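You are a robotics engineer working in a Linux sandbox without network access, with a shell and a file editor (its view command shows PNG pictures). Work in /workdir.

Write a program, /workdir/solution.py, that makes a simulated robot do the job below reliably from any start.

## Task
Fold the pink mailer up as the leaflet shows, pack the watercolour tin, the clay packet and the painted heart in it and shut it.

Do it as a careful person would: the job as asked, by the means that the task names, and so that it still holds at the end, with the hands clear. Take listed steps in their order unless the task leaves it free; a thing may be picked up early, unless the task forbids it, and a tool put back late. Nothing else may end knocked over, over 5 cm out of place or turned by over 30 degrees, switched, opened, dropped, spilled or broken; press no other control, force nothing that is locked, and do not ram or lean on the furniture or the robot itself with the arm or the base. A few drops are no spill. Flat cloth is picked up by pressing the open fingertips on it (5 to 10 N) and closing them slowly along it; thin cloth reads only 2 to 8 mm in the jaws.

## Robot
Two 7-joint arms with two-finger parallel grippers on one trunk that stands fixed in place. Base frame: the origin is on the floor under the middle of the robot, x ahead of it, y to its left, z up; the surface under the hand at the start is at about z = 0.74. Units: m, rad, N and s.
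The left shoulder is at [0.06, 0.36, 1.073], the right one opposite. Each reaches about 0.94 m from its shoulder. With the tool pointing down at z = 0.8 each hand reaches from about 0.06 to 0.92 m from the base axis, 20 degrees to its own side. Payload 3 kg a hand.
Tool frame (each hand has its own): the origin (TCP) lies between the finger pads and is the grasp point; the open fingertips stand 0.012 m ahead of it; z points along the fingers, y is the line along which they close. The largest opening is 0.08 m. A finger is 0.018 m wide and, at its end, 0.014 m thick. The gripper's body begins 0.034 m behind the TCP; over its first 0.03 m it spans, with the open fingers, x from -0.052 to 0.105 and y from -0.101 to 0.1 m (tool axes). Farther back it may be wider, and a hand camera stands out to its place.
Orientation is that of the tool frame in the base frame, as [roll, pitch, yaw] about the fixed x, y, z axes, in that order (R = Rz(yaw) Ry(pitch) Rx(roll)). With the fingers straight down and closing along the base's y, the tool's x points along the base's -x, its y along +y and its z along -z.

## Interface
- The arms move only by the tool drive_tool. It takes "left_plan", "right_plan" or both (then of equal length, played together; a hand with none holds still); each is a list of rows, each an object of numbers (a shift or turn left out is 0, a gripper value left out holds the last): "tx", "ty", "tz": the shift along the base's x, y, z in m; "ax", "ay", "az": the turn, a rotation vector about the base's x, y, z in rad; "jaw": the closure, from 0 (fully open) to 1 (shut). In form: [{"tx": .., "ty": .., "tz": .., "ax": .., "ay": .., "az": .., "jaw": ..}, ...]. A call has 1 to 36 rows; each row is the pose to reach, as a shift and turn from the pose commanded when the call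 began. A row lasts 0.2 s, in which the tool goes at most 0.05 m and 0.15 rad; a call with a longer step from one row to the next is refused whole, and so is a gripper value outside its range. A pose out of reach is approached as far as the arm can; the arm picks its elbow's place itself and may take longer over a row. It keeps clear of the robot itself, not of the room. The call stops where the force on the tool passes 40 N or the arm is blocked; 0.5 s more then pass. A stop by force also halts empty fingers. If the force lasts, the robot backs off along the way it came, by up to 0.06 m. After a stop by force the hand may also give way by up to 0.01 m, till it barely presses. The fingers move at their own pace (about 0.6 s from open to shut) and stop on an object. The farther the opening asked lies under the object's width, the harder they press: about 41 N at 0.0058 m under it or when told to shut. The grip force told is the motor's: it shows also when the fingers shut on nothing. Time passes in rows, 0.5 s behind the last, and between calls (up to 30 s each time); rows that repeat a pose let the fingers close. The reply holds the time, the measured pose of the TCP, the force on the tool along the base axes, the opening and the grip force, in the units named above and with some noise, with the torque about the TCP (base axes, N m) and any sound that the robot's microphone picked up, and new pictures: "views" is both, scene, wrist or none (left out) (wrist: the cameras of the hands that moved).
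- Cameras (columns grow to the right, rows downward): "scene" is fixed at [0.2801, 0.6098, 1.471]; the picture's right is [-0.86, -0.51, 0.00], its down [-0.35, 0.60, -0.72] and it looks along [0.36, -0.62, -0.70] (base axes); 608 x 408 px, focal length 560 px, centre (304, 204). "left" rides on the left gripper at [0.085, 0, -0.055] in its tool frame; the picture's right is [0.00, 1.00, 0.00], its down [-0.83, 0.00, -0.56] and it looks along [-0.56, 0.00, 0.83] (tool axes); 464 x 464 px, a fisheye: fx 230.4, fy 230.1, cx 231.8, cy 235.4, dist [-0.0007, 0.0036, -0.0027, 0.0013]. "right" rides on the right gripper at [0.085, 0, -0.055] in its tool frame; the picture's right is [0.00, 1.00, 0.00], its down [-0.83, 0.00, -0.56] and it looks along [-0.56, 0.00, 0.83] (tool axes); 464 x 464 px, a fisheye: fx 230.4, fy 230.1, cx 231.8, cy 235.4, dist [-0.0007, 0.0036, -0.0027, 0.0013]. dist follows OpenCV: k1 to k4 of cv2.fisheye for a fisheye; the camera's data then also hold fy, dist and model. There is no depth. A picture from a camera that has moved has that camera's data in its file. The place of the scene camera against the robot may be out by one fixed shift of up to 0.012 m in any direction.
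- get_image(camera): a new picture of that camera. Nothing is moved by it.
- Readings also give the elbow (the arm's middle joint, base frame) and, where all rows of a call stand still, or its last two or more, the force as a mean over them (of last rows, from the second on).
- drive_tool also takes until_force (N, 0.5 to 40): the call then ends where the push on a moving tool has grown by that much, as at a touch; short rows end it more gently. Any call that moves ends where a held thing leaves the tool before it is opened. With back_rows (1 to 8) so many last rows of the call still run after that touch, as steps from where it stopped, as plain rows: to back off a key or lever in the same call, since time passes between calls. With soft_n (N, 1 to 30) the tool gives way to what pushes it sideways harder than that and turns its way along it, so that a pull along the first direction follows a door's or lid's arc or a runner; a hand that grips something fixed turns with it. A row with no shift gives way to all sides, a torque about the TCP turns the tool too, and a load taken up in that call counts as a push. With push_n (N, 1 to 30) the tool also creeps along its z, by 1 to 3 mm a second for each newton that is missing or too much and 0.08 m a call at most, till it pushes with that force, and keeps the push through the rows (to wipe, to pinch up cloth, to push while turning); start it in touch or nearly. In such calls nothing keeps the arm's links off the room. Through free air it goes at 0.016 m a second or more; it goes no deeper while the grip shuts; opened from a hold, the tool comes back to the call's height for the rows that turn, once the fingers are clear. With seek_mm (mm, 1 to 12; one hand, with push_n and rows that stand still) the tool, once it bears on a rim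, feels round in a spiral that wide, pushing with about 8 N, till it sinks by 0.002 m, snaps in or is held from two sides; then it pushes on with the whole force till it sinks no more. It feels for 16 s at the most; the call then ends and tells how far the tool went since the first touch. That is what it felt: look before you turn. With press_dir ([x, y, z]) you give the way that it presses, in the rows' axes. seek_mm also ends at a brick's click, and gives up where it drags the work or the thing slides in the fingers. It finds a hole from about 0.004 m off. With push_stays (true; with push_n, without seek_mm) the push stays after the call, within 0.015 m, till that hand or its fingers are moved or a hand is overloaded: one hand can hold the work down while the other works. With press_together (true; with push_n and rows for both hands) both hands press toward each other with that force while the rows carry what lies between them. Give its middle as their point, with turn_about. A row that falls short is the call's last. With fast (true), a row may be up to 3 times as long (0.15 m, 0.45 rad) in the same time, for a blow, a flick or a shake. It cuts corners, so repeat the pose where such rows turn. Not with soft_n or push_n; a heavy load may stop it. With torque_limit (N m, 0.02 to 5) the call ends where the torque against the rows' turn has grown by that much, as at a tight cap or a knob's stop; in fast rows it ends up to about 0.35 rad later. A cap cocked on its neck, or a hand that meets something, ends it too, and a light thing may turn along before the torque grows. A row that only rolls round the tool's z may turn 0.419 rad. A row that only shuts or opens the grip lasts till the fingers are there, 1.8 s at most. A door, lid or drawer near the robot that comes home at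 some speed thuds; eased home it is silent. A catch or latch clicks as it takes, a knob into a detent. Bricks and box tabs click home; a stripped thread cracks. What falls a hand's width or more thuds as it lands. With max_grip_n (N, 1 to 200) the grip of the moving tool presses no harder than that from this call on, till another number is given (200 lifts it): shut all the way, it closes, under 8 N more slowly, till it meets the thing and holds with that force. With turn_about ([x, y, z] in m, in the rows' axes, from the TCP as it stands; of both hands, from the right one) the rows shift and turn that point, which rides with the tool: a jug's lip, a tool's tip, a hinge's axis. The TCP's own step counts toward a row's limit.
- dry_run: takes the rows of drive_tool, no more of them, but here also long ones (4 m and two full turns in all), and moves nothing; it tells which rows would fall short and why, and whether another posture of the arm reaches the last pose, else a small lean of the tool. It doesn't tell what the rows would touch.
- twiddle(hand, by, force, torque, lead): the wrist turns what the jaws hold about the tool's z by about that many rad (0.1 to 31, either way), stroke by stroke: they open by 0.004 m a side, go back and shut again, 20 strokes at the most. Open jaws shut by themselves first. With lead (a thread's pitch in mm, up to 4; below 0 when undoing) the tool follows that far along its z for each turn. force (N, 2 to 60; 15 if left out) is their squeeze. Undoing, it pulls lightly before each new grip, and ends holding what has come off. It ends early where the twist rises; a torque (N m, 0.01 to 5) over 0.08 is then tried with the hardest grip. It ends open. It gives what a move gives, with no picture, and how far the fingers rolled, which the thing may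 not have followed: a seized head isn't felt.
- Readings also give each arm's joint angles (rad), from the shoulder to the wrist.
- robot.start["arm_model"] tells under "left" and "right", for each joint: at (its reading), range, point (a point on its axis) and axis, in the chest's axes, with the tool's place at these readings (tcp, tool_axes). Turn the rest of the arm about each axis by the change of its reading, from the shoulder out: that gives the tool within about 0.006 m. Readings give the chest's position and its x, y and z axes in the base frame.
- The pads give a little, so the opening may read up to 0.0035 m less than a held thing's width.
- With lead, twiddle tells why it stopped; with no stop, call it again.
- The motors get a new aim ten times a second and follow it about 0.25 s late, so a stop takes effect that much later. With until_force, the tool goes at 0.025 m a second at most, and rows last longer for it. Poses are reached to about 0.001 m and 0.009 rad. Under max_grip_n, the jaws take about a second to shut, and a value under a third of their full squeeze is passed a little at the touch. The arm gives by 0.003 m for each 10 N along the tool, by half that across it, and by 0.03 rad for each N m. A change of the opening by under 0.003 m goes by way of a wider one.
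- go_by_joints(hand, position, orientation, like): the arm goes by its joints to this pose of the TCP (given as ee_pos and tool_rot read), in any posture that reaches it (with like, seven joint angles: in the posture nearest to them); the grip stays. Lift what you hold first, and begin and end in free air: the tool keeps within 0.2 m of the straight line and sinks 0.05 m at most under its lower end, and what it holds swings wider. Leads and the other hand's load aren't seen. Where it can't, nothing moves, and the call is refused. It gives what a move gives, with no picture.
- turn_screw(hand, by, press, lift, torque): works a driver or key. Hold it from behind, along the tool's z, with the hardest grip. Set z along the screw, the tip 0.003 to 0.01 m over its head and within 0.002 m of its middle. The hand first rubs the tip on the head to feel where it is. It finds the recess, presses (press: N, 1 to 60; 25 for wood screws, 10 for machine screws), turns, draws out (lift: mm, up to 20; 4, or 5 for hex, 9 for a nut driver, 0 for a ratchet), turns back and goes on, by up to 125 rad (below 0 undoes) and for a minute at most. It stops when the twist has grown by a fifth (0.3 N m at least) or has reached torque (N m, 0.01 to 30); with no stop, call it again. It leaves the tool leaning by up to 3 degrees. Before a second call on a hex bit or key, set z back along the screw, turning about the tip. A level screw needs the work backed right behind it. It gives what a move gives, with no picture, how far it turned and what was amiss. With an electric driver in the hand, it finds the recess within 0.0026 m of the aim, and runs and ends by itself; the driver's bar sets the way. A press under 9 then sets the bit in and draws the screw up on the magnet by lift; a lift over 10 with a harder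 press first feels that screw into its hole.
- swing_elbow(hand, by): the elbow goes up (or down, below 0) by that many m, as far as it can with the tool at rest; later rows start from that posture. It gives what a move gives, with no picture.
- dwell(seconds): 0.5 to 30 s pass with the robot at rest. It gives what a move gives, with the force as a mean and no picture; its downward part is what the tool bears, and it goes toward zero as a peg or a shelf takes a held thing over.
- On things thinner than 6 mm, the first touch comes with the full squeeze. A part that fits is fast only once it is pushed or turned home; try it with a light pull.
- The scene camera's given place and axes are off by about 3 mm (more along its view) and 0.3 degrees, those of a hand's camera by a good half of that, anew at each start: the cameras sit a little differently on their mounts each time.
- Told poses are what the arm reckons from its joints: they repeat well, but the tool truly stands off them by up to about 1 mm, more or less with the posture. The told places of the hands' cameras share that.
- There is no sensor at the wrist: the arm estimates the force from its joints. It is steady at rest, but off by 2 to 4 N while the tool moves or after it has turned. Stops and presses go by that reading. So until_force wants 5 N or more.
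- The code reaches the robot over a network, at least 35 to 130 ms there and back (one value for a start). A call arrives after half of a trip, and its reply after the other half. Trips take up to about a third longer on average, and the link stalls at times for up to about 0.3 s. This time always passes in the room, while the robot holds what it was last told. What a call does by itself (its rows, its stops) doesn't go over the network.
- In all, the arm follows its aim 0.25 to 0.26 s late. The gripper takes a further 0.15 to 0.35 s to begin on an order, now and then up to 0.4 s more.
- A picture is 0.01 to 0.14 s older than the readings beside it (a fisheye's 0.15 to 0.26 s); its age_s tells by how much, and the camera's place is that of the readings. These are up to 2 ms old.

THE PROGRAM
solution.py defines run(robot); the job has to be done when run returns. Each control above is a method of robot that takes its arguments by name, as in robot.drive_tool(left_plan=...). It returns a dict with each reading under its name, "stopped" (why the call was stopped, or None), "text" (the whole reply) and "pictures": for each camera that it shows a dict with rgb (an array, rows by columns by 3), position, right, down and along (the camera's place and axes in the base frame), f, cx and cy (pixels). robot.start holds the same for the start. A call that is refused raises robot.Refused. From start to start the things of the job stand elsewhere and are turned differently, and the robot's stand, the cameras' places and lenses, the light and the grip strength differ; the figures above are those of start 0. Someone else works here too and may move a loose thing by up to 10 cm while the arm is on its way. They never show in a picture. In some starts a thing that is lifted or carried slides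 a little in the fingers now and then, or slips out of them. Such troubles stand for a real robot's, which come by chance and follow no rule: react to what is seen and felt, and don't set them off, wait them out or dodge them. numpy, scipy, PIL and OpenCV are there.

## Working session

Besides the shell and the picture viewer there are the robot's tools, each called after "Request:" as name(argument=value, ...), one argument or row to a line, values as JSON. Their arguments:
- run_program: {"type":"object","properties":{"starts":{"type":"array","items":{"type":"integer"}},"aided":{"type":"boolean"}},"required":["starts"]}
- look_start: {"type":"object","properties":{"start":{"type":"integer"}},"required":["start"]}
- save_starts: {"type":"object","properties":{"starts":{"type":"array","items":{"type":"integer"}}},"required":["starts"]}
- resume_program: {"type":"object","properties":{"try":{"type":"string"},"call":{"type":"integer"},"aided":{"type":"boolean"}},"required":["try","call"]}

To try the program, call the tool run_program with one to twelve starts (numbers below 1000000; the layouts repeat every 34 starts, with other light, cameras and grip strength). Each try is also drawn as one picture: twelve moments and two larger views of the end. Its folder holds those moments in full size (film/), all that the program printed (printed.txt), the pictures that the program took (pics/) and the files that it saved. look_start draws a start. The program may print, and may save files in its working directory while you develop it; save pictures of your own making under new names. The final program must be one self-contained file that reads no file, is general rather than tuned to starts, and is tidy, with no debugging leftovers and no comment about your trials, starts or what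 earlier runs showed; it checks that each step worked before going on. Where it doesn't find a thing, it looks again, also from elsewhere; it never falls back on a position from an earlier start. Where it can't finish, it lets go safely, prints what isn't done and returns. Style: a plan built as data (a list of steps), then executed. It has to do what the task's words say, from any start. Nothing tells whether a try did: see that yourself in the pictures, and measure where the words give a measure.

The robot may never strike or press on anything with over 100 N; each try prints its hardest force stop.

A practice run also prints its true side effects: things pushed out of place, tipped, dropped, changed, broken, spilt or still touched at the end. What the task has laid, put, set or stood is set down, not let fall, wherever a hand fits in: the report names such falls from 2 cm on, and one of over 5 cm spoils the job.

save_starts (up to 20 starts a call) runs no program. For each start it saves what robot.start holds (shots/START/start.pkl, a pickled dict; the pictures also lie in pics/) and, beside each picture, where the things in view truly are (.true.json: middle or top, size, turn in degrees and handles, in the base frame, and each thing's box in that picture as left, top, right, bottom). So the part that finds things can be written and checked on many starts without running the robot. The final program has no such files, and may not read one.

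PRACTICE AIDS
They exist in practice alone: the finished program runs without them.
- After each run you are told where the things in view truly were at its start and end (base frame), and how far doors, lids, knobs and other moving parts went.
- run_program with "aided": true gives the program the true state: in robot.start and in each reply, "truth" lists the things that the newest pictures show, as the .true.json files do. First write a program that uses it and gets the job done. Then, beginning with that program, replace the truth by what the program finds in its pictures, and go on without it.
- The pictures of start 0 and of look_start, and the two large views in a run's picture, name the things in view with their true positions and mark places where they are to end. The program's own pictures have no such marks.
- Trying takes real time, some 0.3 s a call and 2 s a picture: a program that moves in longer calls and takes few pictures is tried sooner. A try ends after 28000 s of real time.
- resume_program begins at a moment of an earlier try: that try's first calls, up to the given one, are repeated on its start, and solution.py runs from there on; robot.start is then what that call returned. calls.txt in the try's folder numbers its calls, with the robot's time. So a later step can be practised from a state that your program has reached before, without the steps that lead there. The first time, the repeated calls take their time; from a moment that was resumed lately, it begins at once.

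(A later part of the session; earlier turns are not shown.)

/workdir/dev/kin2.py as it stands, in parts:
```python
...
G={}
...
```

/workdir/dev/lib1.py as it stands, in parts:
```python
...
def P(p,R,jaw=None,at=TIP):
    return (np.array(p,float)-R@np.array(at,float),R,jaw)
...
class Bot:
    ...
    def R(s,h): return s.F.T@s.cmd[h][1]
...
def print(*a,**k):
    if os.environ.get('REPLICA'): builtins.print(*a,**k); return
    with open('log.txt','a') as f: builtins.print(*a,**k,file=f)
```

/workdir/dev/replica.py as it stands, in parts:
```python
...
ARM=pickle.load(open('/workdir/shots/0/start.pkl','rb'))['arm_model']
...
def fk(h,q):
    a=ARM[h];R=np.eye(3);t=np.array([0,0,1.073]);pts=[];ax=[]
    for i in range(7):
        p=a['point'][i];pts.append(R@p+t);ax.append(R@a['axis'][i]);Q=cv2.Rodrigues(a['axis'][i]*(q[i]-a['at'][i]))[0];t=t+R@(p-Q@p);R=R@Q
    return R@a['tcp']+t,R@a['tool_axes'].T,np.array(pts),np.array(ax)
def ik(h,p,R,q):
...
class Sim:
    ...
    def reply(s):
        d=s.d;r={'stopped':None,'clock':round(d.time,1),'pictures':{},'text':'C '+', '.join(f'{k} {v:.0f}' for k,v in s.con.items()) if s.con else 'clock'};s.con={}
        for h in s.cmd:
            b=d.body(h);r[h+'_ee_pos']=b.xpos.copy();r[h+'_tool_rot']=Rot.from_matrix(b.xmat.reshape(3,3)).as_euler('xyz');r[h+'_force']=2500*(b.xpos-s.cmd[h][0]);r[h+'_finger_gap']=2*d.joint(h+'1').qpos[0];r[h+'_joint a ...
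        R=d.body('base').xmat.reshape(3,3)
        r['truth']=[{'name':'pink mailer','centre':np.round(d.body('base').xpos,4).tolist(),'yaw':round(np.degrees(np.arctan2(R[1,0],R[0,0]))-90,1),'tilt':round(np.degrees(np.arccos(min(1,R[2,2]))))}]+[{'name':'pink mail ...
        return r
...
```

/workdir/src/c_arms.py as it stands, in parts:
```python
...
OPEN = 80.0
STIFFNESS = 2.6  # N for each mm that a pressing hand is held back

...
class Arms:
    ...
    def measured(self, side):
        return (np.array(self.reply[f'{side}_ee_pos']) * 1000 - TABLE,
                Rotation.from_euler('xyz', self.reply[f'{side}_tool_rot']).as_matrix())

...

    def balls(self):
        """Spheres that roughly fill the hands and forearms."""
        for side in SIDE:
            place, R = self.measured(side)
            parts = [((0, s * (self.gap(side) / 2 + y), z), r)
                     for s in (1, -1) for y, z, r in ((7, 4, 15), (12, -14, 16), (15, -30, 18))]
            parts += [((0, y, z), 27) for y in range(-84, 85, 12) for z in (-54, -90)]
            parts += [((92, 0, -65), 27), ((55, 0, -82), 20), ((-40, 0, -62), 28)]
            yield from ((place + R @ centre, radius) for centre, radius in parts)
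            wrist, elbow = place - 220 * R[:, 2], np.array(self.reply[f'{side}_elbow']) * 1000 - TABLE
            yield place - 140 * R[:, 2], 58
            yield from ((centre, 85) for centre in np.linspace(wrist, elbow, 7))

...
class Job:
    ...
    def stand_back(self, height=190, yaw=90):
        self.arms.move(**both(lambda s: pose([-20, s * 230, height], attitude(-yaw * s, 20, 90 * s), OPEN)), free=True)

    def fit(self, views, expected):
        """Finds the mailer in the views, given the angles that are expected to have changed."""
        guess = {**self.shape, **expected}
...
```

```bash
            and job.shape['y'] > work_place(job)[1] - 20, "the blank is not at the table's edge")


def hold_down(arms, side, x, y, R, force, clearance=14):
    """Presses the card on the table with the open fingertips."""
    arms.go(side, [pose([x, y, z], R, OPEN) for z in (80, 40, clearance)], free=True)
    unloaded = arms.force(side)
    arms.go(side, pose([x, y, 2.5], R), pace=3.5)
    for _ in range(2):
        push = arms.force(side) - unloaded
        arms.go(side, arms.shifted(side, [*push[:2] / 4, -np.clip(force - push[2], -9, 9) / STIFFNESS]), pace=3)


def lift_off(arms, side):
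    arms.go(side, [arms.shifted(side, z * Z) for z in (5, 10, 15, 40, 85)], free=True)


# ---------------------------------------------------------------- front and back walls

def scoop(hinge, radius, angle, lean, depth=18):
    """The right finger's side under the overhanging edge, which swings about a hinge; the tip stands `depth` beyond it."""
    point = [hinge - radius * cosd(angle) - HALF_CARD * sind(angle), -65, HALF_CARD + radius * sind(angle) - HALF_CARD * cosd(angle)]
    return pose(point, attitude(180, lean, 180), 0, TIP + FLANK - depth * Z)


def start_creases(job):
    """Lifts the overhanging edge: first with the back wall held down, then with the floor held down."""
    arms = job.arms

    def floor_at(a):
        return scoop(54, 171.5, a, 40 - 0.1 * a)

    def wall_at(a):
        return scoop(-54, 64.5 + 0.04 * a * (a < 50), a, np.interp(a, [0, 70], [40, 25]))

    arms.move(left=pose([90, 25, 110], attitude(180, 12), OPEN), right=pose([-90, -200, 120], attitude(110), 0), free=True)
    hold_down(arms, 'left', 90, 25, attitude(180, 12), 15)
    arms.go('right', [pose([-140, -85, 80], attitude(170, 15, 180), 0), scoop(54, 195, 0, 40)], free=True)
    arms.go('right', [scoop(54, r, 0, 40) for r in (187, 179, 172)] + [floor_at(a) for a in [*range(4, 65, 4), 66, 66, 66]], pace=12)
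    arms.go('right', [floor_at(a) for a in range(60, -1, -6)] + [scoop(54, 180, 0, 40)], pace=20)
    lift_off(arms, 'left')
    arms.go('left', pose([18, 20, 100], attitude(180, 15)), free=True)
    hold_down(arms, 'left', 18, 20, attitude(180, 15), 22, clearance=30)
    arms.go('right', [wall_at(a) for a in range(0, 76, 5)] + [scoop(-54, 47, 80, 25, 0)] + [scoop(-54, 50, 92, 25, 0)] * 3, pace=8)
    arms.go('right', [scoop(-54, r, a, 25, 0) for r, a in ((50, 70), (50, 55), (75, 35))], pace=15)
    arms.go('right', pose([-130, -130, 110], attitude(160, 10, 180)), free=True)
    lift_off(arms, 'left')


def hold_flap(arms, side):
    s = SIDE[side]
    hold_down(arms, side, 0, s * 178, camera_out(s, 15), 24)


def raise_front(job):
    """Bends the front wall well past upright, so that it springs back to nearly upright."""
    arms = job.arms

    def finger(x, z):
        return pose([x, -55, z], camera_out(1, 20), 0, TIP + FLANK + 13 * Y)

    def wall_at(a):
        return finger(-54 - 50 * cosd(a) - HALF_CARD * sind(a), HALF_CARD + 50 * sind(a) - HALF_CARD * cosd(a))

    hold_flap(arms, 'right')
    arms.go('left', [finger(-120, 110), finger(-120, 50), finger(-118, 22)], free=True)
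    arms.go('left', [finger(-104, 24), finger(-88, 36), finger(-72, 45)] + [wall_at(a) for a in range(90, 146, 5)], pace=8)
    arms.wait(10)
    arms.go('left', [wall_at(a) for a in range(135, 69, -10)] + [finger(-95, 50), finger(-100, 110)], pace=15, free=True)
    lift_off(arms, 'right')


def raise_back(job):
    """Sweeps back wall, lid and tuck over together from their far end."""
    arms = job.arms

    def finger(x, z, lean=0, y=30):
        return pose([x, y, z], attitude(0, lean, 180), 0, TIP + FLANK)

    def under_edge(a, inset=3):
        return finger(56 + (226 - inset) * cosd(a) + HALF_CARD * sind(a), 226 * sind(a) - 25, np.interp(a, [20, 60], [6, 0]))

    def on_face(a):
        return finger(54 + 203 * cosd(a) + HALF_CARD * sind(a), HALF_CARD + 203 * sind(a) - HALF_CARD * cosd(a))

    first = max(job.shape['back'] - 3, 15)
    hold_flap(arms, 'right')
    arms.go('left', [pose([150, 200, 200], attitude(-45), 0), finger(280, 135, 10), under_edge(first, -8)], free=True)
    arms.go('left', [under_edge(a) for a in np.arange(first, 91, 5)] + [on_face(a) for a in [*range(95, 141, 5), 143]], pace=21)
    arms.wait(10)
    arms.go('left', [on_face(a) for a in range(130, 89, -10)]
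            + [under_edge(80), under_edge(70), finger(130, 260), finger(60, 270, y=220)], free=True)
    lift_off(arms, 'right')


# ---------------------------------------------------------------- ears and side walls

def fold_ears(job, side):
    """Starts each ear with one finger, then closes the jaws on both and pushes them into the box."""
    arms, s = job.arms, SIDE[side]
    R = camera_in(s, 50)

    def one(end, inward, y, z=23):
        opening = 62 - inward
        return pose([end * (56 - inward - opening / 2), s * y, z], R, opening, TIP + FLANK)

    def two(inward, y, z=23):
        return pose([0, s * y, z], R, 112 - 2 * inward, TIP + FLANK)

    above = pose([-20, s * 210, 130], attitude(0, 20, 90 * s), 76)
    arms.move(**{side: above, OTHER[side]: pose([0, -s * 178, 80], camera_out(-s, 15))}, free=True)
    hold_flap(arms, OTHER[side])
    arms.go(side, one(1, -14, 180, 80), free=True)
    for end in (1, -1):
        arms.go(side, [one(end, -14, 150), one(end, -14, 127)], pace=20, free=True)
        arms.go(side, [one(end, *place) for place in ((5, 127), (21, 122), (21, 122), (32, 113), (39, 101))], pace=8)
        arms.go(side, [one(end, 32, 118), one(end, 16, 135), one(end, 16, 150)], pace=20)
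    arms.go(side, [two(16, 150), two(16, 122)], pace=20, free=True)
    arms.go(side, [two(21, 121), two(32, 113), two(39, 100), two(38, 80), two(38, 80), two(42, 64)], pace=8)
    arms.wait(8)
    arms.go(side, [two(42, 110), two(42, 150, 40)], pace=20, free=True)
    view, = arms.views(job.shape, [side])
    for ear in (f'{side} front ear', f'{side} back ear'):
        job.shape[ear] = hinge_by_edges(view, job.shape, ear)
    arms.go(side, [two(42, 190, 90), above], free=True)
    lift_off(arms, OTHER[side])


def on_front_wall(s, angle, opening, height=45, roll=0, sink=0):
    """Jaws astride the front wall near one end; `roll` tips the whole blank toward that end."""
    rolled, fulcrum = turn(X, -s * roll), s * 110 * Y
    point = np.array([-54 - height * cosd(angle), s * 55, HALF_CARD + height * sind(angle) - sink])
    return pose(fulcrum + rolled @ (point - fulcrum), rolled @ turn(Y, angle - 90) @ camera_out(s, 25), opening)


WALL_X = -8  # where the hand works on a side wall, clear of the lid


def flap_arc(angle):
    return 88.2 + 112 * cosd(angle), 112 * sind(angle)


def inner_finger(s, y, z, lean, opening=0, face=FINGER):
    """The finger nearer the box's middle, with its back (or, with face 0, its pad) at y, z."""
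    return pose([WALL_X, s * y, z], attitude(0, lean, 90 * s), opening, TIP - s * (opening / 2 + face) * Y)


def raise_side(job, side):
    """With the front wall held upright by the other hand, gets a finger under the flap and stands the wall up."""
    arms, s, other = job.arms, SIDE[side], OTHER[side]
    front = job.shape['front']

    def under(y, z):
        return pose([WALL_X, s * y, z], camera_in(s, 50), 0, TIP + FLANK)

    arms.move(**{other: on_front_wall(-s, front, 36, 110), side: pose([0, s * 230, 130], attitude(0, 20, 90 * s), 0)}, free=True)
    arms.move(**{other: on_front_wall(-s, front, 36), side: under(232, 70)}, free=True)
    arms.go(other, [on_front_wall(-s, front, opening) for opening in (26, 16, 8, 0, 0)])
    require(1 < arms.gap(other) < 6, 'the fingers missed the front wall')
    arms.move(**{other: [on_front_wall(-s, a, 0, sink=1) for a in np.linspace(front, 87, 4)]
                 + [on_front_wall(-s, 87, 0, roll=roll) for roll in range(1, 8)], side: [under(232, 70)] * 10 + [under(232, 22)]}, pace=20)
    arms.go(side, under(204, 22), pace=10)
    arms.go(other, [on_front_wall(-s, 87, 0, roll=roll, sink=1) for roll in (6, 4, 2, 0)])
    arms.go(side, [under(*flap_arc(a)) for a in range(15, 76, 6)], pace=15)
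    arms.go(side, [under(*flap_arc(60)), under(*flap_arc(45)), under(230, 90), inner_finger(s, 215, 70, 45)], pace=25)
    arms.go(side, [inner_finger(s, *flap_arc(a), 45) for a in range(30, 91, 6)], pace=15)
    arms.go(side, [inner_finger(s, 88 - 6 * k, 112 - 2 * k, 45, 10 * k) for k in range(1, 7)], pace=6)
    arms.go(side, inner_finger(s, 48, 81, 45, 62, face=0), pace=8)


def lock_side(arms, side):
    """Rolls the inner wall down between the jaws, squeezes the double wall and presses its tabs into the floor."""
    s = SIDE[side]

    def rolling(slope, reach, lean):
        y, z = 81.3 - reach * cosd(slope) - HALF_CARD * sind(slope), 64.5 - reach * sind(slope) + HALF_CARD * cosd(slope)
        return inner_finger(s, y, z, lean, (91 - y) / cosd(lean), face=0)

    def nipping(width, lean, opening):
        return pose([WALL_X, s * 89.7, 27], attitude(0, lean, 90 * s), opening, TIP + s * width / 2 * Y)

    def astride(z, opening=0):
        return pose([WALL_X, s * 84.7, z], DOWN, opening)

    arms.clicks = 0
    arms.go(side, [rolling(-10, 38, 40), rolling(0, 38, 40)]
            + [rolling(slope, 36, lean) for slope, lean in ((10, 35), (20, 30), (25, 20), (35, 15), (45, 10), (55, 5))], pace=8)
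    arms.go(side, [rolling(62, 38, 0), rolling(68, 39, 0), rolling(73, 40, 0)], pace=5)
    arms.go(side, [nipping(width, lean, width) for width, lean in ((19, 2), (16, 4), (13, 6))], pace=5)
    for _ in range(4):
        arms.go(side, [nipping(10, lean, 0) for lean in (7, 7, 7, 7, 3, 0)], pace=5)
        if arms.gap(side) < 10.5:
            break
    arms.go(side, [astride(27)] * 3 + [astride(17)], pace=1.5, max_grip_n=5)
    require(arms.clicks, 'the tabs did not click home')
    arms.go(side, [astride(12)] * 3, pace=1.5)
    arms.go(side, [astride(28, 40)] * 3 + [astride(74), pose([WALL_X, s * 200, 130], DOWN, 40)][0:0]
            + [astride(74, 40), pose([WALL_X, s * 200, 130], DOWN, 40)], pace=20, free=True, max_grip_n=200)


def fold_side(job, side):
    """Stands a side wall up and locks it, while the other hand keeps the back wall upright by the lid."""
    arms, other = job.arms, OTHER[side]
    s = SIDE[other]

    def behind_lid(x, z):
        return pose([x, s * 50, z], camera_out(s, 25), OPEN, TIP + s * OPEN / 2 * Y)

    raise_side(job, side)
    if job.shape[f'{other} outer'] > 80:
        lock_side(arms, side)
        release_front_wall(arms, other)
        return
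    release_front_wall(arms, other)
    arms.go(other, [behind_lid(-30, 250), behind_lid(150, 250), behind_lid(150, 192)], free=True)
    arms.go(other, [behind_lid(120, 192), behind_lid(80, 203), behind_lid(48, 205)], pace=8)
    lock_side(arms, side)
    arms.go(other, [arms.shifted(other, shift) for shift in ([30, 0, 0], [30, 0, 60], [-80, s * 150, 60])], pace=25, free=True)


def release_front_wall(arms, side):
    s = SIDE[side]
    arms.go(side, [on_front_wall(s, 87, opening) for opening in (10, 20, 30, 36, 36)] + [on_front_wall(s, 84, 36, 110)],
            pace=25, free=True)


# ---------------------------------------------------------------- packing

def seek_gift(job, name):
    """Looks for a gift where it was last seen, then round about; gives its place and turn in the room."""
    arms = job.arms
    beside = np.array([job.shape['x'] + 60, job.shape['y'] - 370])
    for centre in [job.gifts.get(name, beside), beside + [-40, 140], beside + [120, 60], beside + [-60, 0], beside + [60, -110]]:
        arms.go('right', pose(arms.local(np.array([*centre, 150])) + 30 * Y, attitude(90), 66), free=True)
        view, = arms.views(job.shape, ['right'])
        score, x, y, angle = find_gift(view, name, centre, BOARD_HEIGHT + GIFT_HEIGHT, 130)
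        if score > 0.7:
            return np.array([x, y]), angle
    raise Trouble(f'the {name} is not to be found')


def pick_up(job, name, width, overhang):
    arms = job.arms
    place, angle = seek_gift(job, name)

    def over_gift(z, opening):
        yaw = (angle - job.shape['floor'] + 100) % 180 - 10
        return pose(arms.local(np.array([*place, z])), attitude(yaw), opening, TIP - overhang * X)

    job.gifts[name] = place
    arms.go('right', [over_gift(100, 66), over_gift(50, 66)], free=True)
    view, = arms.views(job.shape, ['right'])
    score, *place, angle = match_gift(view, name, place, BOARD_HEIGHT + GIFT_HEIGHT, 12, angle + np.arange(-8, 9, 2), 0.5)[0]
    require(score > 0.55, f'the {name} is no longer under the hand')
    arms.go('right', [over_gift(35, 66), over_gift(14, 66)], pace=8, free=True)
    arms.go('right', over_gift(14, 0), max_grip_n=25)
    require(abs(arms.gap('right') - width) < 5, f'the fingers missed the {name}')
    arms.go('right', [over_gift(25, 0), over_gift(50, 0)], free=True)


def pack(job, name, width, overhang, entry, slot):
    """Lowers a gift into the box at y = entry and moves it to y = slot, which closes up the row."""
    arms = job.arms

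    def in_box(y, z, opening=0):
        return pose([WALL_X, y, z], DOWN, opening)

    pick_up(job, name, width, overhang)
    arms.go('right', [in_box(-200, 55), in_box(-140, 95), in_box(entry, 95)], free=True)
    require(abs(arms.gap('right') - width) < 5, f'the {name} slipped from the fingers')
    arms.go('right', [in_box(entry, z) for z in (40, 29, 22.5)], pace=15)
    if slot != entry:
        arms.go('right', [in_box(slot, 22.5)] * 3 + [in_box(slot - 0.7, 22.5)], pace=4)
    arms.go('right', [in_box(slot, 22.5, width + 4)] * 2 + [in_box(slot, 100, width + 4), pose([15, 0, 100], DOWN, OPEN)],
            pace=25, free=True, max_grip_n=200)
    view, = arms.views(job.shape, ['right'])
    score, x, y, _ = find_gift(view, name, arms.origin[:2], 2 * HALF_CARD + GIFT_HEIGHT, 70)
    require(score > 0.55, f'the {name} is not to be seen in the box')
    arms.go('right', in_box(-170, 130, OPEN), free=True)


# ---------------------------------------------------------------- the lid

def lid_slope(shape):
    """How far the lid has come forward from upright."""
    return shape['lid'] + shape['back'] - 90


def on_lid(shape, slope, along, inward, y):
    """A point that goes with the lid: `along` it from its hinge and `inward` from its middle plane."""
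    hinge = np.array([54 + 63 * cosd(shape['back']), y, HALF_CARD + 63 * sind(shape['back'])])
    return hinge + turn(Y, -slope) @ [-inward, 0, along]


def fold_tuck(job):
    """The left hand holds the lid by its flat wing and the right one bends the tuck over."""
    arms, shape, slope = job.arms, job.shape, lid_slope(job.shape)

    def on_wing(opening, y=111, along=60):
        return pose(on_lid(shape, slope, along, 0, y), turn(Y, -slope) @ camera_out(1, 60), opening)

    def near_crease(along, inward, y=45, face=FINGER):
        return pose(on_lid(shape, slope, 105 + along, inward, y), camera_out(-1, 25), 0, TIP + FLANK + face * Y)

    def tuck_at(a):
        over = a + slope > 90
        reach = np.interp(a + slope, [0, 70, 110], [46, 50, 76]) - 2 * FINGER * over
        return near_crease(reach * cosd(a) + HALF_CARD * sind(a), reach * sind(a) - HALF_CARD * cosd(a), face=-FINGER if over else FINGER)

    arms.move(left=[pose([40, 230, 160], camera_out(1, 30), 50), on_wing(50, 160), on_wing(50)],
              right=[near_crease(100, 50, -150), near_crease(100, -20, 0), near_crease(50, -20)], free=True)
    arms.go('left', [on_wing(opening) for opening in (35, 20, 8, 0, 0)] + [on_wing(0, along=58.5)])
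    require(1 < arms.gap('left') < 6, 'the fingers missed the wing')
    arms.go('right', [tuck_at(a) for a in range(0, 136, 5)], pace=10)
    arms.wait(10)
    arms.go('right', [tuck_at(a) for a in (115, 100, 90)] + [near_crease(50, 65), near_crease(60, 65, -120)], pace=25, free=True)
    arms.go('left', [on_wing(30)] * 3 + [on_wing(30, 165, 70)], free=True)


def fold_wing(job, side):
    """The other hand clamps the lid across the folded tuck while this one bends the wing in."""
    arms, shape, slope = job.arms, job.shape, lid_slope(job.shape)
    s, other = SIDE[side], OTHER[side]

    def clamp(rise, opening, y=20):
        pitch = turn(Y, 0.6 * (90 - slope - shape['tuck']))
        return pose(on_lid(shape, slope, 105, 0, -s * y) + pitch @ [-28, 0, rise], pitch @ camera_out(-s, 25), opening)

    def finger(inward, y, along=68, face=0):
        return pose(on_lid(shape, slope, along, inward, s * y), camera_out(s, 60), 0, TIP - FLANK + s * face * Y)

    def wing_at(a):
        reach = np.interp(a, [0, 60, 105], [38, 42, 66]) - 2 * FINGER * (a > 90)
        return finger(reach * sind(a) - HALF_CARD * cosd(a), 77 + reach * cosd(a) + HALF_CARD * sind(a), face=FINGER if a > 90 else -FINGER)

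    arms.move(**{other: [clamp(50, OPEN, 170), clamp(50, OPEN), clamp(-5, OPEN)], side: [finger(20, 190, 90), finger(-30, 170), finger(-30, 118)]},
              free=True)
    arms.go(other, [clamp(-5, opening) for opening in (72, 64, 58, 53, 53, 53)] + [clamp(-7, 53)])
    require(arms.gap(other) > 54.5, 'the fingers missed the tuck')
    arms.go(side, [wing_at(a) for a in range(0, 131, 5)], pace=10)
    arms.wait(8)
    arms.go(side, [wing_at(110), wing_at(95), finger(44, 115, 75), finger(44, 150, 90)], pace=18, free=True)
    arms.go(other, [clamp(-5, OPEN)] * 3 + [clamp(50, OPEN, 40), clamp(55, OPEN, 170)], free=True)


def lower_lid(job):
    """A fingertip on each wing holds it in and swings the lid forward till the wings are in the box."""
    arms, upright = job.arms, lid_slope(job.shape)

    def on_wing(s, slope, y=73, along=80.5):
        shape = {**job.shape, 'back': np.interp(slope, [0, 30], [job.shape['back'], 90])}
        return pose(on_lid(shape, slope, along, 0, s * y), camera_out(s, 30), 0, TIP - FLANK)

    arms.move(**both(lambda s: [on_wing(s, 8, 130, 95), on_wing(s, 8, 110, 82)]), free=True)
    arms.move(**both(lambda s: [on_wing(s, upright + 4, 88, 82), on_wing(s, upright, 81, 82), on_wing(s, upright, 73, 82)]), pace=4)
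    arms.move(**both(lambda s: [on_wing(s, a) for a in np.arange(upright, 67, 3)]))
    arms.wait(6)
    arms.move(**both(lambda s: [on_wing(s, a) for a in range(62, 44, -4)] + [on_wing(s, 45, 90), on_wing(s, 35, 130)]), pace=15, free=True)


def shut_lid(job):
    """Squeezes tuck and lid together like a roof, leads the tuck in behind the front wall and presses the lid home."""
    arms, shape = job.arms, job.shape
    first = np.clip(lid_slope(shape) + 4, 36, 44)

    def roof(slope, tuck, slack=0, rise=0):
        front = on_lid(shape, slope, 105 + 44 * cosd(tuck) + HALF_CARD * sind(tuck), 44 * sind(tuck) - HALF_CARD * cosd(tuck), 0)
        span = on_lid(shape, slope, 53, -HALF_CARD, 0) - front
        return pose(front + span / 2 + rise * Z, attitude(90, np.degrees(np.arctan2(span[2], span[0])), 180), np.linalg.norm(span) + slack)

    def pressing(slope, opening, lean=0):
        return pose(on_lid(shape, slope, 53, -HALF_CARD, 0), attitude(90, lean, 180), opening, TIP - opening / 2 * Y)

    arms.go('right', [roof(first, 80, 10, rise) for rise in (90, 35)], free=True)
    arms.go('right', [roof(first, 80, 10), roof(first, 80)], pace=6)
    arms.go('right', [roof(first + k, tuck) for k, tuck in ((1, 88), (2, 96), (2, 96), (3, 104), (4, 112), (4, 118))])
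    arms.go('right', [roof(slope, 118) for slope in np.linspace(first + 5, 64, 10)])
    arms.go('right', [pressing(66, 52, 18), pressing(68, 52, 9), pressing(70, 52), pressing(74, 53), pressing(78, 56)]
            + [pressing(slope, 60) for slope in (82, 84, 86, 88, 90, 91, 92, 93, 94, 95, 95, 95)])
    arms.go('right', [arms.shifted('right', z * Z) for z in (5, 12, 25, 45, 110)], free=True)


E
sed -i 's/ + \[astride(74), pose(\[WALL_X, s \* 200, 130\], DOWN, 40)\]\[0:0\]//' d_steps.py
cat > e_plan.py <<'E'
# ---------------------------------------------------------------- the plan

def square(*names):
    return dict.fromkeys(names, (75, 90, 105))


def side_done(side):
    return {**square(*(f'{side} {part}' for part in ('outer', 'top', 'inner', 'front ear', 'back ear'))), **square('front', 'back')}


# What is done, the function that does it and its arguments, and the hinge angles (least, usual, most) that it must leave.
PLAN = [
    ('find the blank and the gifts', survey, (), None),
    ("slide the blank to the table's edge", slide_to_edge, (), None),
    ('start the front and back creases', start_creases, (), {'back': (12, 24, 60), 'tipped': (-9, 12, 45), 'front': (25, 42, 90)}),
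    ('raise the front wall', raise_front, (), {'front': (68, 82, 100), 'tipped': (-9, 12, 45)}),
    ('raise the back wall', raise_back, (), {'back': (68, 78, 100), 'tipped': (-9, 0, 9)}),
    ('fold the left ears in', fold_ears, ('left',), {'left front ear': (50, None, 105), 'left back ear': (50, None, 105)}),
    ('fold the right ears in', fold_ears, ('right',), {'right front ear': (50, None, 105), 'right back ear': (50, None, 105)}),
    ('fold and lock the right wall', fold_side, ('right',), side_done('right')),
    ('fold and lock the left wall', fold_side, ('left',), side_done('left')),
    ('pack the watercolour tin', pack, ('tin', 44, 10, 24, 24), {}),
    ('pack the clay packet', pack, ('clay', 36, 10, -22, 9), {}),
    ('pack the painted heart', pack, ('heart', 39, 0, -30.5, -30.5), {}),
    ('fold the tuck flap', fold_tuck, (), {'tuck': (68, 81, 105)}),
    ('fold the left wing', fold_wing, ('left',), {'left wing': (58, 76, 105)}),
    ('fold the right wing', fold_wing, ('right',), {'right wing': (58, 76, 105)}),
    ('lower the wings into the box', lower_lid, (), {'lid': (26, 35, 65), **square('back', 'left wing', 'right wing')}),
    ('tuck the lid in', shut_lid, (), {'lid': (84, 90, 100), **square('tuck')}),
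]
ATTEMPTS = 3


def carry_out(job, action, arguments, result):
    action(job, *arguments)
    if result is not None:
        job.look({name: usual for name, (_, usual, _) in result.items() if usual is not None})
        for name, (least, _, most) in result.items():
            require(least <= job.shape[name] <= most, f'the {name} panel stands at {job.shape[name]:.0f} degrees')


E
cat > f_dev.py <<'E'
import pickle, os, json, builtins, time, traceback
np.set_printoptions(precision=1, suppress=True, linewidth=200)
def log(*a):
    with open('log.txt','a') as f: builtins.print(*a,file=f)
NAMES={'back wall':'back','front wall':'front','lid':'lid','tuck flap':'tuck'}
for _s in SIDE:
    for a,b in (('outer wall','outer'),('wall top','top'),('inner wall','inner'),('front ear','front ear'),('back ear','back ear'),('lid wing','wing')): NAMES[f'{_s} {a}']=f'{_s} {b}'
def sh(k): return ''.join(w[0] for w in k.split()).upper() if ' ' in k else k
class Tap:
    def __init__(s,r): s.r=r; s.T={}; s.n=0; s.Refused=r.Refused; s.start=r.start
    def __getattr__(s,name):
        def call(**k):
            o=getattr(s.r,name)(**k); s.n+=1
            if name=='get_image': s.T.update({t['name']:t for t in o.get('truth',[])})
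            else:
                s.T={}
                fr=[f for f in traceback.extract_stack() if f.name not in('call','move','go','wait')][-1]
                with open('q.txt','a') as f: f.write(f"{s.n} {fr.name}:{fr.lineno} t={o['clock']} "+' | '.join(f"{np.round(np.array(o[h+'_ee_pos'])*1000-TABLE,1)} F{np.round(o[h+'_force']).astype(int)} g{o[h+'_finger_gap']*1000:.1f}" for h in SIDE)+' Q '+json.dumps([list(map(float,o[h+'_joint angles'])) for h in SIDE])+'\n')
                extra=[l for l in o['text'].split('\n') if l and not l.startswith(('left_','right_','chest','clock','left joints allow','right joints allow','stops so far'))]
                if extra and name!='dwell': log('   !!',s.n,fr.name,fr.lineno,str(extra)[:230])
            return o
        return call
def true_shape(T):
    S={NAMES[n[12:]]:t['now'] for n,t in T.items() if 'now' in t and n[12:] in NAMES}; E=[];Yw=[]; m=T.get('pink mailer')
    for n,p,a in (('back wall',(54,0),-90),('front wall',(-54,0),90),('left outer wall',(0,88.2),0),('right outer wall',(0,-88.2),180)):
        t=T.get('pink mailer '+n)
        if t and (n=='back wall' or not m or m['tilt']<3): Yw.append((np.degrees(np.arctan2(t['axis'][1],t['axis'][0]))-a+180)%360-180); E.append((np.array(t['pivot'][:2])*1000,p))
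    if Yw: S['floor']=np.mean(Yw); S['x'],S['y']=np.mean([q-turn(Z,S['floor'])[:2,:2]@p for q,p in E],0)
    if m: S['tipped']=m['tilt']
    return S
_views=Arms.views
def views(self,shape,sides=tuple(SIDE)):
    V=_views(self,shape,sides); fr=traceback.extract_stack()[-2].name
    self.rec=dict(n=self.robot.n,fn=fr,step=STEP[0],pics={v.side:v.picture for v in V},balls=list(self.balls()),shape=dict(shape),T=self.robot.T,S=true_shape(self.robot.T))
    pickle.dump(self.rec,open(f'v{self.robot.n:03d}.pkl','wb')); return V
Arms.views=views
_fit=Job.fit
def fit(self,V,expected):
    r=self.arms.rec; r['expected']=expected; pickle.dump(r,open(f"v{r['n']:03d}.pkl",'wb')); t0=time.time()
    q=_fit(self,V,expected); S=r['S']; e=self.shape
    log(f"   fit q={q:.2f} {time.time()-t0:.0f}s",' '.join(f"{sh(k)}={e[k]:.1f}"+(f"({e[k]-S[k]:+.1f})" if k in S else '') for k in('x','y','floor')),' '.join(f"{sh(k)}={e[k]:.0f}"+(f"/{S[k]:.0f}" if k in S else '') for k in ['tipped',*PANELS] if k!='floor' and (k in expected or abs(e[k]-S.get(k,e[k]))>(3 if ' ' not in k else 9))))
    if USE_TRUTH and 'x' in S: self.believe({**e,**expected,**S}); return 1
    return q
Job.fit=fit
_fg=find_gift
def find_gift(view,name,*a):
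    r=_fg(view,name,*a); t=[t for n,t in JOB[0].arms.robot.T.items() if name in n.split()]
    log('   gift',name,round(r[0],2),np.array(r[1:]),'local',JOB[0].arms.local(np.array([r[1],r[2],0]))[:2],*[('err',np.array(r[1:3])-np.array(t['centre'][:2])*1000,t['centre'][2],t['tilt']) for t in t]); return r
find_gift=find_gift
STEP=[0];JOB=[0]
def run(robot):
    robot=Tap(robot); job=JOB[0]=Job(robot); first=0
    if RESUME:
        first,shape,job.table_edge,job.gifts=RESUME; job.gifts={k:np.array(v) for k,v in job.gifts.items()}; job.believe(shape)
    for i,(what,action,args,result) in enumerate(PLAN):
        if i<first or i>LAST: continue
        STEP[0]=i; log(f'{i} {what} call={robot.n} t={job.arms.reply["clock"]}')
        with open('state.txt','a') as f: f.write(repr((robot.n,i,{k:float(v) for k,v in job.shape.items()},job.table_edge and float(job.table_edge),{k:list(map(float,v)) for k,v in job.gifts.items()}))+'\n')
        for k in range(TRIES):
            try: carry_out(job,action,args,result); break
            except Trouble as t:
                log('   TROUBLE',robot.n,str(t)[:150]); job.arms.views(job.shape); log('     ',' '.join(f'{sh(k)}={v:.0f}' for k,v in job.arms.rec['S'].items() if abs(v)>2)); robot.get_image(camera='scene'); job.let_go()
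                if k==TRIES-1: return
                if i: job.look({n:job.shape[n] for n in result or {}})
        if i==0: log('   edge',job.table_edge,np.array([job.shape[k] for k in MOUNT_SPREAD]))
    log('DONE',robot.n,job.arms.reply['clock'])
E
cat > mk.sh <<'E'
#!/bin/bash
# mk.sh USE_TRUTH TRIES LAST [run step]
cd /workdir/src; cat a_head.py b_vision.py c_arms.py d_steps.py e_plan.py f_dev.py > ../solution.py
echo "USE_TRUTH=$1; TRIES=$2; LAST=$3; RESUME=None" >> ../solution.py
if [ -n "$4" ]; then python - $4 $5 <<'P'
import sys
for l in open(f'/workdir/runs/{sys.argv[1]}/state.txt'):
    s=eval(l)
    if s[1]==int(sys.argv[2]): open('/workdir/solution.py','a').write(f'RESUME={s[1:]!r}\n'); print('call',s[0]); break
P
fi
E
chmod +x mk.sh
cat > /workdir/dev/kin2.py <<'E'
import sys,re,types
from replica import *
G={}
for f in('a_head','b_vision','c_arms','d_steps','e_plan'): exec(compile(open(f'/workdir/src/{f}.py').read(),f,'exec'),G)
import traceback
def make(fr,kin=True):
    s=Sim(fr,kin=kin); job=G['Job'](s); job.believe({**G['FLAT'],'x':fr[0],'y':fr[1],'floor':fr[2]}); job.table_edge=fr[0]-80
    gx=fr[3] if len(fr)>3 else fr[0]+100
    job.gifts={n:np.array([gx+d,fr[1]-380.]) for n,d in(('tin',85),('clay',0),('heart',-85))}
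    job.arms.views=lambda sh,sides=(0,1):[None]*len(sides)
    job.fit=lambda V,e:(job.shape.update(e),1)[1]
    G['require']=lambda *a:0; G['hinge_by_edges']=lambda *a:75
    G['find_gift']=lambda v,n,*a:(1,*job.gifts[n],0); G['match_gift']=lambda v,n,*a:[(1,*job.gifts[n],0)]
    return s,job
def kin(fr,steps):
    s,job=make(fr); W={}; dt=s.drive_tool
    def drive(**k):
        o=dt(**k); f=[f for f in traceback.extract_stack() if f.name not in('drive','move','go')][-1]
        if o['text'][0]=='C':
            for x in o['text'][2:].split(', '):
                k,v=x.rsplit(' ',1);v=float(v)*(-1 if 'IK' in k else 1)
                if v<W.get(k,(99,))[0]: W[k]=(v,f.name[:6]+str(f.lineno))
        return o
    s.drive_tool=drive; job.stand_back(); out=[]
    for i,(what,a,args,res) in enumerate(G['PLAN']):
        W.clear()
        if i not in steps: job.shape.update({k:v[1] or 0 for k,v in (res or {}).items()}); continue
        G['carry_out'](job,a,args,res)
        if W: out.append(f'{i}:'+','.join(f'{k}={v:.0f}@{t}' for k,(v,t) in W.items()))
    print(fr,round(s.d.time),' | '.join(out),flush=True)
if __name__=='__main__':
    from multiprocessing import Pool
    st=eval(sys.argv[1]) if len(sys.argv)>1 else range(1,17)
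    Pool(2).starmap(kin,[(fr,st) for fr in [(496,75,0),(496,200,0),(496,335,0,640),(446,290,0,500),(568,70,0,650),(568,270,0,650),(520,140,0,700),(480,120,0,650)]])
E
cd /workdir/dev; time python kin2.py
```

```text
(496, 200, 0) 419 2:LOW=-10@start_100,ARM=-3@start_101 | 3:ARM=24@raise_131 | 7:ARM=25@lock_s250 | 8:lim1 left=0@lock_s248
(496, 75, 0) 419 2:LOW=-10@start_100,ARM=4@start_101 | 3:ARM=-18@raise_131 | 4:ARM=-20@raise_151 | 7:ARM=9@lock_s250 | 8:ARM=-2@lock_s250 | 11:lim1 right=0@pack331,IK right=-5@pack331 | 12:lim1 right=8@fold_t372 | 14:lim2 right=0@fold_w398 | 16:IK right=-11@shut_l436,lim1 right=0@shut_l436
(496, 335, 0, 640) 420 2:LOW=-10@start_100,ARM=-20@start_101 | 3:lim4 left=7@raise_128 | 7:ARM=25@lock_s250 | 8:ARM=6@lock_s258 | 9:lim4 right=-35@pack333,IK right=-128@pack336 | 10:lim4 right=-32@pack336,IK right=-107@pack336 | 11:IK right=-534@stand_156,lim4 right=-55@pack341 | 12:IK right=-546@fold_t372,lim4 right=-55@fold_t372,ARM=22@fold_t376 | 16:lim4 right=-55@shut_l439,IK right=-222@shut_l436
(446, 290, 0, 500) 419 2:LOW=-10@start_100,ARM=-21@start_101 | 3:lim4 left=0@raise_128,IK left=-43@raise_128 | 4:lim4 left=0@raise_151,IK left=-13@raise_151 | 6:lim6 right=0@fold_e187,IK right=-66@stand_156,lim5 right=0@stand_156 | 7:IK right=-354@lock_s250,lim6 right=0@raise_218,lim5 right=0@raise_218,lim4 left=0@raise_218,ARM=-28@lock_s251,lim4 right=-24@lock_s250 | 8:IK right=-66@stand_156,lim6 right=0@raise_218,lim3 left=0@lock_s253,ARM=17@lock_s250 | 9:IK right=-532@pack333,lim6 right=0@seek_g296,lim5 right=0@pack331,lim4 right=-20@pack331 | 10:IK right=-484@pack335,lim6 right=0@seek_g296,lim5 right=0@pack331,lim4 right=-19@pack331 | 11:IK right=-430@pack336,lim6 right=0@seek_g296,lim5 right=0@pack331,lim4 right=-18@pack331 | 12:IK right=-314@fold_t376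,lim6 right=0@fold_t372,lim4 right=-14@fold_t372 | 13:IK right=-344@fold_w398,lim6 right=0@fold_w398,lim4 right=-15@fold_w398 | 14:IK right=-66@stand_156,lim6 right=0@fold_w398,lim7 right=0@fold_w398 | 15:IK right=-161@lower_417,lim6 right=0@lower_416 | 16:IK right=-1493@stand_156,lim6 right=0@shut_l436,lim4 right=-55@stand_156
(568, 70, 0, 650) 420 2:LOW=-10@start_100,ARM=6@start_101 | 3:ARM=-14@raise_131 | 4:lim4 left=-18@raise_150,IK left=-8@raise_150,ARM=-9@raise_151 | 7:ARM=5@lock_s250 | 8:ARM=21@lock_s250
(568, 270, 0, 650) 420 2:LOW=-10@start_100,ARM=-7@start_101 | 7:ARM=25@lock_s250 | 9:IK right=-509@stand_156,lim4 right=-55@pack341 | 10:IK right=-509@stand_156,lim4 right=-55@seek_g296 | 11:IK right=-511@seek_g296,lim4 right=-55@seek_g296 | 12:IK right=-528@fold_t372,lim4 right=-55@fold_t372 | 16:IK right=-220@shut_l436,lim4 right=-27@shut_l438
(520, 140, 0, 700) 420 2:LOW=-10@start_100,ARM=1@start_101 | 3:ARM=-1@raise_131 | 4:ARM=11@raise_151 | 7:ARM=25@lock_s250 | 8:ARM=4@lock_s250
(480, 120, 0, 650) 420 2:LOW=-10@start_100,ARM=1@start_101 | 3:ARM=-13@raise_131 | 4:ARM=-6@raise_151 | 7:ARM=23@lock_s250 | 8:ARM=-14@lock_s250 | 11:lim1 right=0@pack331,IK right=-46@pack336 | 12:lim1 right=0@fold_t372,IK right=-30@fold_t372 | 14:lim2 right=0@fold_w398 | 16:lim1 right=0@shut_l436,IK right=-67@shut_l436
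real	0m54.606s
user	1m27.783s
sys	0m0.453s
```

```bash
cd /workdir/dev; cat > q1.py <<'E'
from replica import *
import json,glob
np.set_printoptions(precision=2,suppress=True,linewidth=200)
for r in('023','032','034','036','038'):
    L=[json.loads(l) for l in open(f'../runs/{r}_start0/q.txt')]
    for l in L[::9]:
        q=np.array(l[3]);p,R,P,A=fk('right',q); print(r,(l[0] or '-')[:6].ljust(6),q,p,R[:,2],P[3])
print(ARM['right']['range'].T)
E
python q1.py
```

```text
023 -      [ 0.01  0.57  0.44  2.4   0.06  0.12 -1.25] [ 0.5  -0.11  0.76] [-0.    0.25 -0.97] [ 0.29 -0.32  1.3 ]
023 at two [ 0.01  0.57  0.44  2.4   0.06  0.12 -1.25] [ 0.5  -0.11  0.76] [ 0.    0.25 -0.97] [ 0.29 -0.32  1.3 ]
023 -      [-0.    0.55  0.45  2.42  0.06  0.12 -1.25] [ 0.49 -0.11  0.76] [-0.    0.25 -0.97] [ 0.29 -0.32  1.3 ]
023 e70    [-0.1   0.69  0.61  2.22  1.55  0.45  0.41] [ 0.49 -0.04  0.76] [-0.01  0.77 -0.64] [ 0.32 -0.34  1.27]
023 -      [ 0.34  0.45  0.06  2.47 -0.14  0.22  0.52] [ 0.48 -0.17  0.76] [ 0.01 -0.   -1.  ] [ 0.26 -0.29  1.32]
032 -      [ 0.88  0.17 -0.37  2.43  0.12  0.55  0.39] [ 0.49 -0.12  0.88] [ 0.01  0.   -1.  ] [ 0.17 -0.28  1.37]
032 s90    [ 0.41  0.49  0.42  2.31  1.15  0.1  -1.99] [0.44 0.01 0.8 ] [ 0.03  0.42 -0.91] [ 0.24 -0.24  1.32]
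032 -      [ 0.46  0.28  0.39  2.42  1.06  0.14 -1.83] [0.43 0.01 0.86] [ 0.08  0.43 -0.9 ] [ 0.19 -0.26  1.36]
034 -      [ 0.52  0.01 -0.18  2.57  0.01  0.57  0.29] [ 0.48 -0.21  0.9 ] [-0.  0. -1.] [ 0.14 -0.33  1.39]
034 top    [ 0.76  0.46 -0.05  2.17  0.05  0.51  0.64] [0.49 0.   0.82] [ 0.  0. -1.] [ 0.22 -0.22  1.32]
034 -      [ 0.77  0.02 -0.32  2.49  0.01  0.63 -0.37] [ 0.48 -0.16  0.92] [ 0.  0. -1.] [ 0.14 -0.32  1.39]
034 -      [ 0.71  0.3  -0.44  2.64  0.52  0.26 -1.87] [ 0.46 -0.29  0.79] [-0.  0. -1.] [ 0.21 -0.28  1.35]
036 -      [ 1.26  0.64 -0.74  1.65  0.99  0.95 -1.51] [0.6  0.11 0.97] [-0.01  0.42 -0.91] [ 0.19 -0.15  1.29]
036 -      [ 1.38  0.48 -0.76  2.04  1.09  0.74 -1.72] [0.54 0.05 0.92] [ 0.    0.42 -0.91] [ 0.15 -0.17  1.33]
036 w60    [ 0.97  0.51 -0.63  2.2   1.73  1.19 -2.5 ] [ 0.54 -0.04  0.87] [-0.03  0.87 -0.5 ] [ 0.22 -0.21  1.32]
036 rel    [ 1.3  -0.01 -0.92  2.54  0.63  0.57 -1.75] [ 0.49 -0.16  0.92] [-0.01  0.34 -0.94] [ 0.14 -0.33  1.39]
038 -      [ 1.29  0.58 -0.62  1.79  0.55  1.17 -1.18] [0.48 0.07 0.9 ] [-0.28 -0.01 -0.96] [ 0.17 -0.15  1.3 ]
038 pr95   [ 1.41  0.63 -0.58  2.04  0.56  0.63 -1.15] [0.47 0.07 0.82] [ 0.01 -0.   -1.  ] [ 0.14 -0.13  1.29]
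[[-2.86 -1.73 -2.86  0.1  -2.86 -0.58 -3.65]
 [ 2.86  1.73  2.86  3.04  2.86  3.12  2.08]]
```

```bash
cd /workdir/src; python - <<'E'
s=open('c_arms.py').read()
s=s.replace('''    def balls(self):''','''    def untwist(self, side):
        """Brings an arm whose shoulder has wound itself up back to its plain posture; the hand stays."""
        joints = [float(q) for q in self.reply[f'{side}_joint angles']]
        twist = joints[2] - UPPER_ARM_TWIST
        if abs(twist) > 0.25:
            self.reply = self.robot.go_by_joints(
                hand=side, position=list(self.reply[f'{side}_ee_pos']), orientation=list(self.reply[f'{side}_tool_rot']),
                like=[joints[0] + twist, joints[1], UPPER_ARM_TWIST, *joints[3:]])
            self.aim[side] = self.measured(side)

    def balls(self):''')
s=s.replace('''STIFFNESS =''','''UPPER_ARM_TWIST = 0.0  # rad
STIFFNESS =''')
s=s.replace('''90 * s), OPEN)), free=True)
''','''90 * s), OPEN)), free=True)
        for side in SIDE:
            self.arms.untwist(side)
''')
open('c_arms.py','w').write(s)
s=open('../dev/kin2.py').read()
s=s.replace("    return s,job",'''    def gbj(hand,position,orientation,like): s.q[hand]=ik(hand,*s.cmd[hand],np.array(like))[0]; return s.reply()
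    s.go_by_joints=gbj
    if len(sys.argv)>2: G['UPPER_ARM_TWIST']=float(sys.argv[2])
    return s,job''').replace("if v<W.get","if k!='LOW' or i!=2:\n                  if v<W.get")
open('../dev/kin2.py','w').write(s)
E
cd ../dev; for t in -0.4 0 0.4; do echo == $t; python kin2.py 'range(1,9)' $t | cut -c1-420; done
```

```text
== -0.4
(496, 200, 0) 280 2:ARM=-3@start_101 | 3:ARM=-10@raise_131 | 4:ARM=-3@raise_151 | 7:ARM=20@lock_s250 | 8:ARM=15@lock_s250
(496, 75, 0) 280 2:ARM=4@start_101,lim6 right=0@start_108,IK right=-70@stand_167 | 3:IK right=-63@stand_167,lim6 right=0@hold_d68,lim5 right=0@stand_167 | 4:IK right=-63@stand_167,lim6 right=0@hold_d68,lim5 right=0@stand_167 | 5:IK right=-64@fold_e173,lim6 right=0@fold_e173,lim5 right=0@fold_e173 | 6:IK right=-562@fold_e173,lim6 right=0@fold_e173,lim2 right=0@fold_e175 | 7:IK right=-656@lock_s259,lim2 right=0@raise_2
(496, 335, 0, 640) 280 2:ARM=-20@start_101 | 3:lim4 left=7@raise_128,ARM=15@raise_131 | 7:ARM=25@lock_s250
(446, 290, 0, 500) 280 2:ARM=-21@start_101 | 3:lim4 left=0@raise_128,IK left=-43@raise_128,ARM=7@raise_131 | 4:ARM=18@raise_151,lim4 left=0@raise_151,IK left=-13@raise_151 | 7:lim4 left=8@raise_218,ARM=25@lock_s250
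(568, 70, 0, 650) 280 2:ARM=1@start_101 | 3:ARM=-17@raise_131 | 4:lim4 left=-19@raise_150,IK left=-8@raise_150,ARM=-16@raise_151 | 7:ARM=-2@lock_s250 | 8:ARM=13@lock_s250
(568, 270, 0, 650) 280 2:ARM=-7@start_101 | 3:ARM=1@raise_131 | 4:ARM=13@raise_151 | 7:ARM=25@lock_s250
(520, 140, 0, 700) 280 2:ARM=1@start_101 | 3:ARM=-15@raise_131 | 4:ARM=-12@raise_151 | 7:ARM=10@lock_s250 | 8:ARM=10@lock_s250
(480, 120, 0, 650) 280 2:ARM=1@start_101 | 3:ARM=-17@raise_131 | 4:ARM=-23@raise_151 | 7:ARM=5@lock_s250 | 8:ARM=7@lock_s250
== 0
(496, 75, 0) 280 2:ARM=4@start_101 | 3:ARM=-18@raise_131 | 4:ARM=-20@raise_151 | 7:ARM=9@lock_s250
(496, 200, 0) 280 2:ARM=2@start_101 | 3:ARM=5@raise_131 | 4:ARM=17@raise_151 | 7:ARM=25@lock_s250
(446, 290, 0, 500) 280 2:ARM=0@start_101 | 3:lim4 left=0@raise_128,IK left=-14@raise_128 | 4:lim4 left=0@raise_151,IK left=-19@raise_151 | 7:ARM=25@lock_s250
(496, 335, 0, 640) 280 2:ARM=-2@start_101 | 7:ARM=25@lock_s250
(568, 70, 0, 650) 280 2:ARM=6@start_101 | 3:ARM=-14@raise_131 | 4:lim4 left=-18@raise_150,IK left=-8@raise_150,ARM=-9@raise_151 | 7:ARM=5@lock_s250
(568, 270, 0, 650) 280 2:ARM=-0@start_101 | 7:ARM=25@lock_s250
(520, 140, 0, 700) 280 2:ARM=1@start_101 | 3:ARM=-1@raise_131 | 4:ARM=11@raise_151 | 7:ARM=25@lock_s250
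(480, 120, 0, 650) 280 2:ARM=6@start_101 | 3:ARM=-13@raise_131 | 4:ARM=-6@raise_151 | 7:ARM=23@lock_s250
== 0.4
(496, 75, 0) 280 2:ARM=11@start_106 | 3:ARM=-7@raise_131 | 4:ARM=6@raise_151 | 7:ARM=25@lock_s250
(496, 200, 0) 280 2:ARM=11@start_101 | 3:ARM=24@raise_131 | 7:ARM=25@lock_s250
(496, 335, 0, 640) 280 2:ARM=3@start_101 | 7:ARM=25@lock_s250
(446, 290, 0, 500) 280 2:ARM=7@start_101 | 3:lim4 left=0@raise_128 | 4:lim4 left=0@raise_151,IK left=-11@raise_151 | 7:ARM=25@lock_s250
(568, 70, 0, 650) 280 2:ARM=11@start_106 | 3:ARM=-5@raise_131 | 4:lim4 left=-18@raise_150,IK left=-8@raise_150,ARM=8@raise_151 | 7:ARM=17@lock_s250
(568, 270, 0, 650) 280 2:ARM=4@start_101 | 7:ARM=25@lock_s250
(480, 120, 0, 650) 280 2:ARM=11@start_106 | 3:ARM=5@raise_131 | 4:ARM=22@raise_151 | 7:ARM=25@lock_s250
(520, 140, 0, 700) 280 2:ARM=11@start_106 | 3:ARM=-1@raise_131 | 4:ARM=11@raise_151 | 7:ARM=25@lock_s250
```

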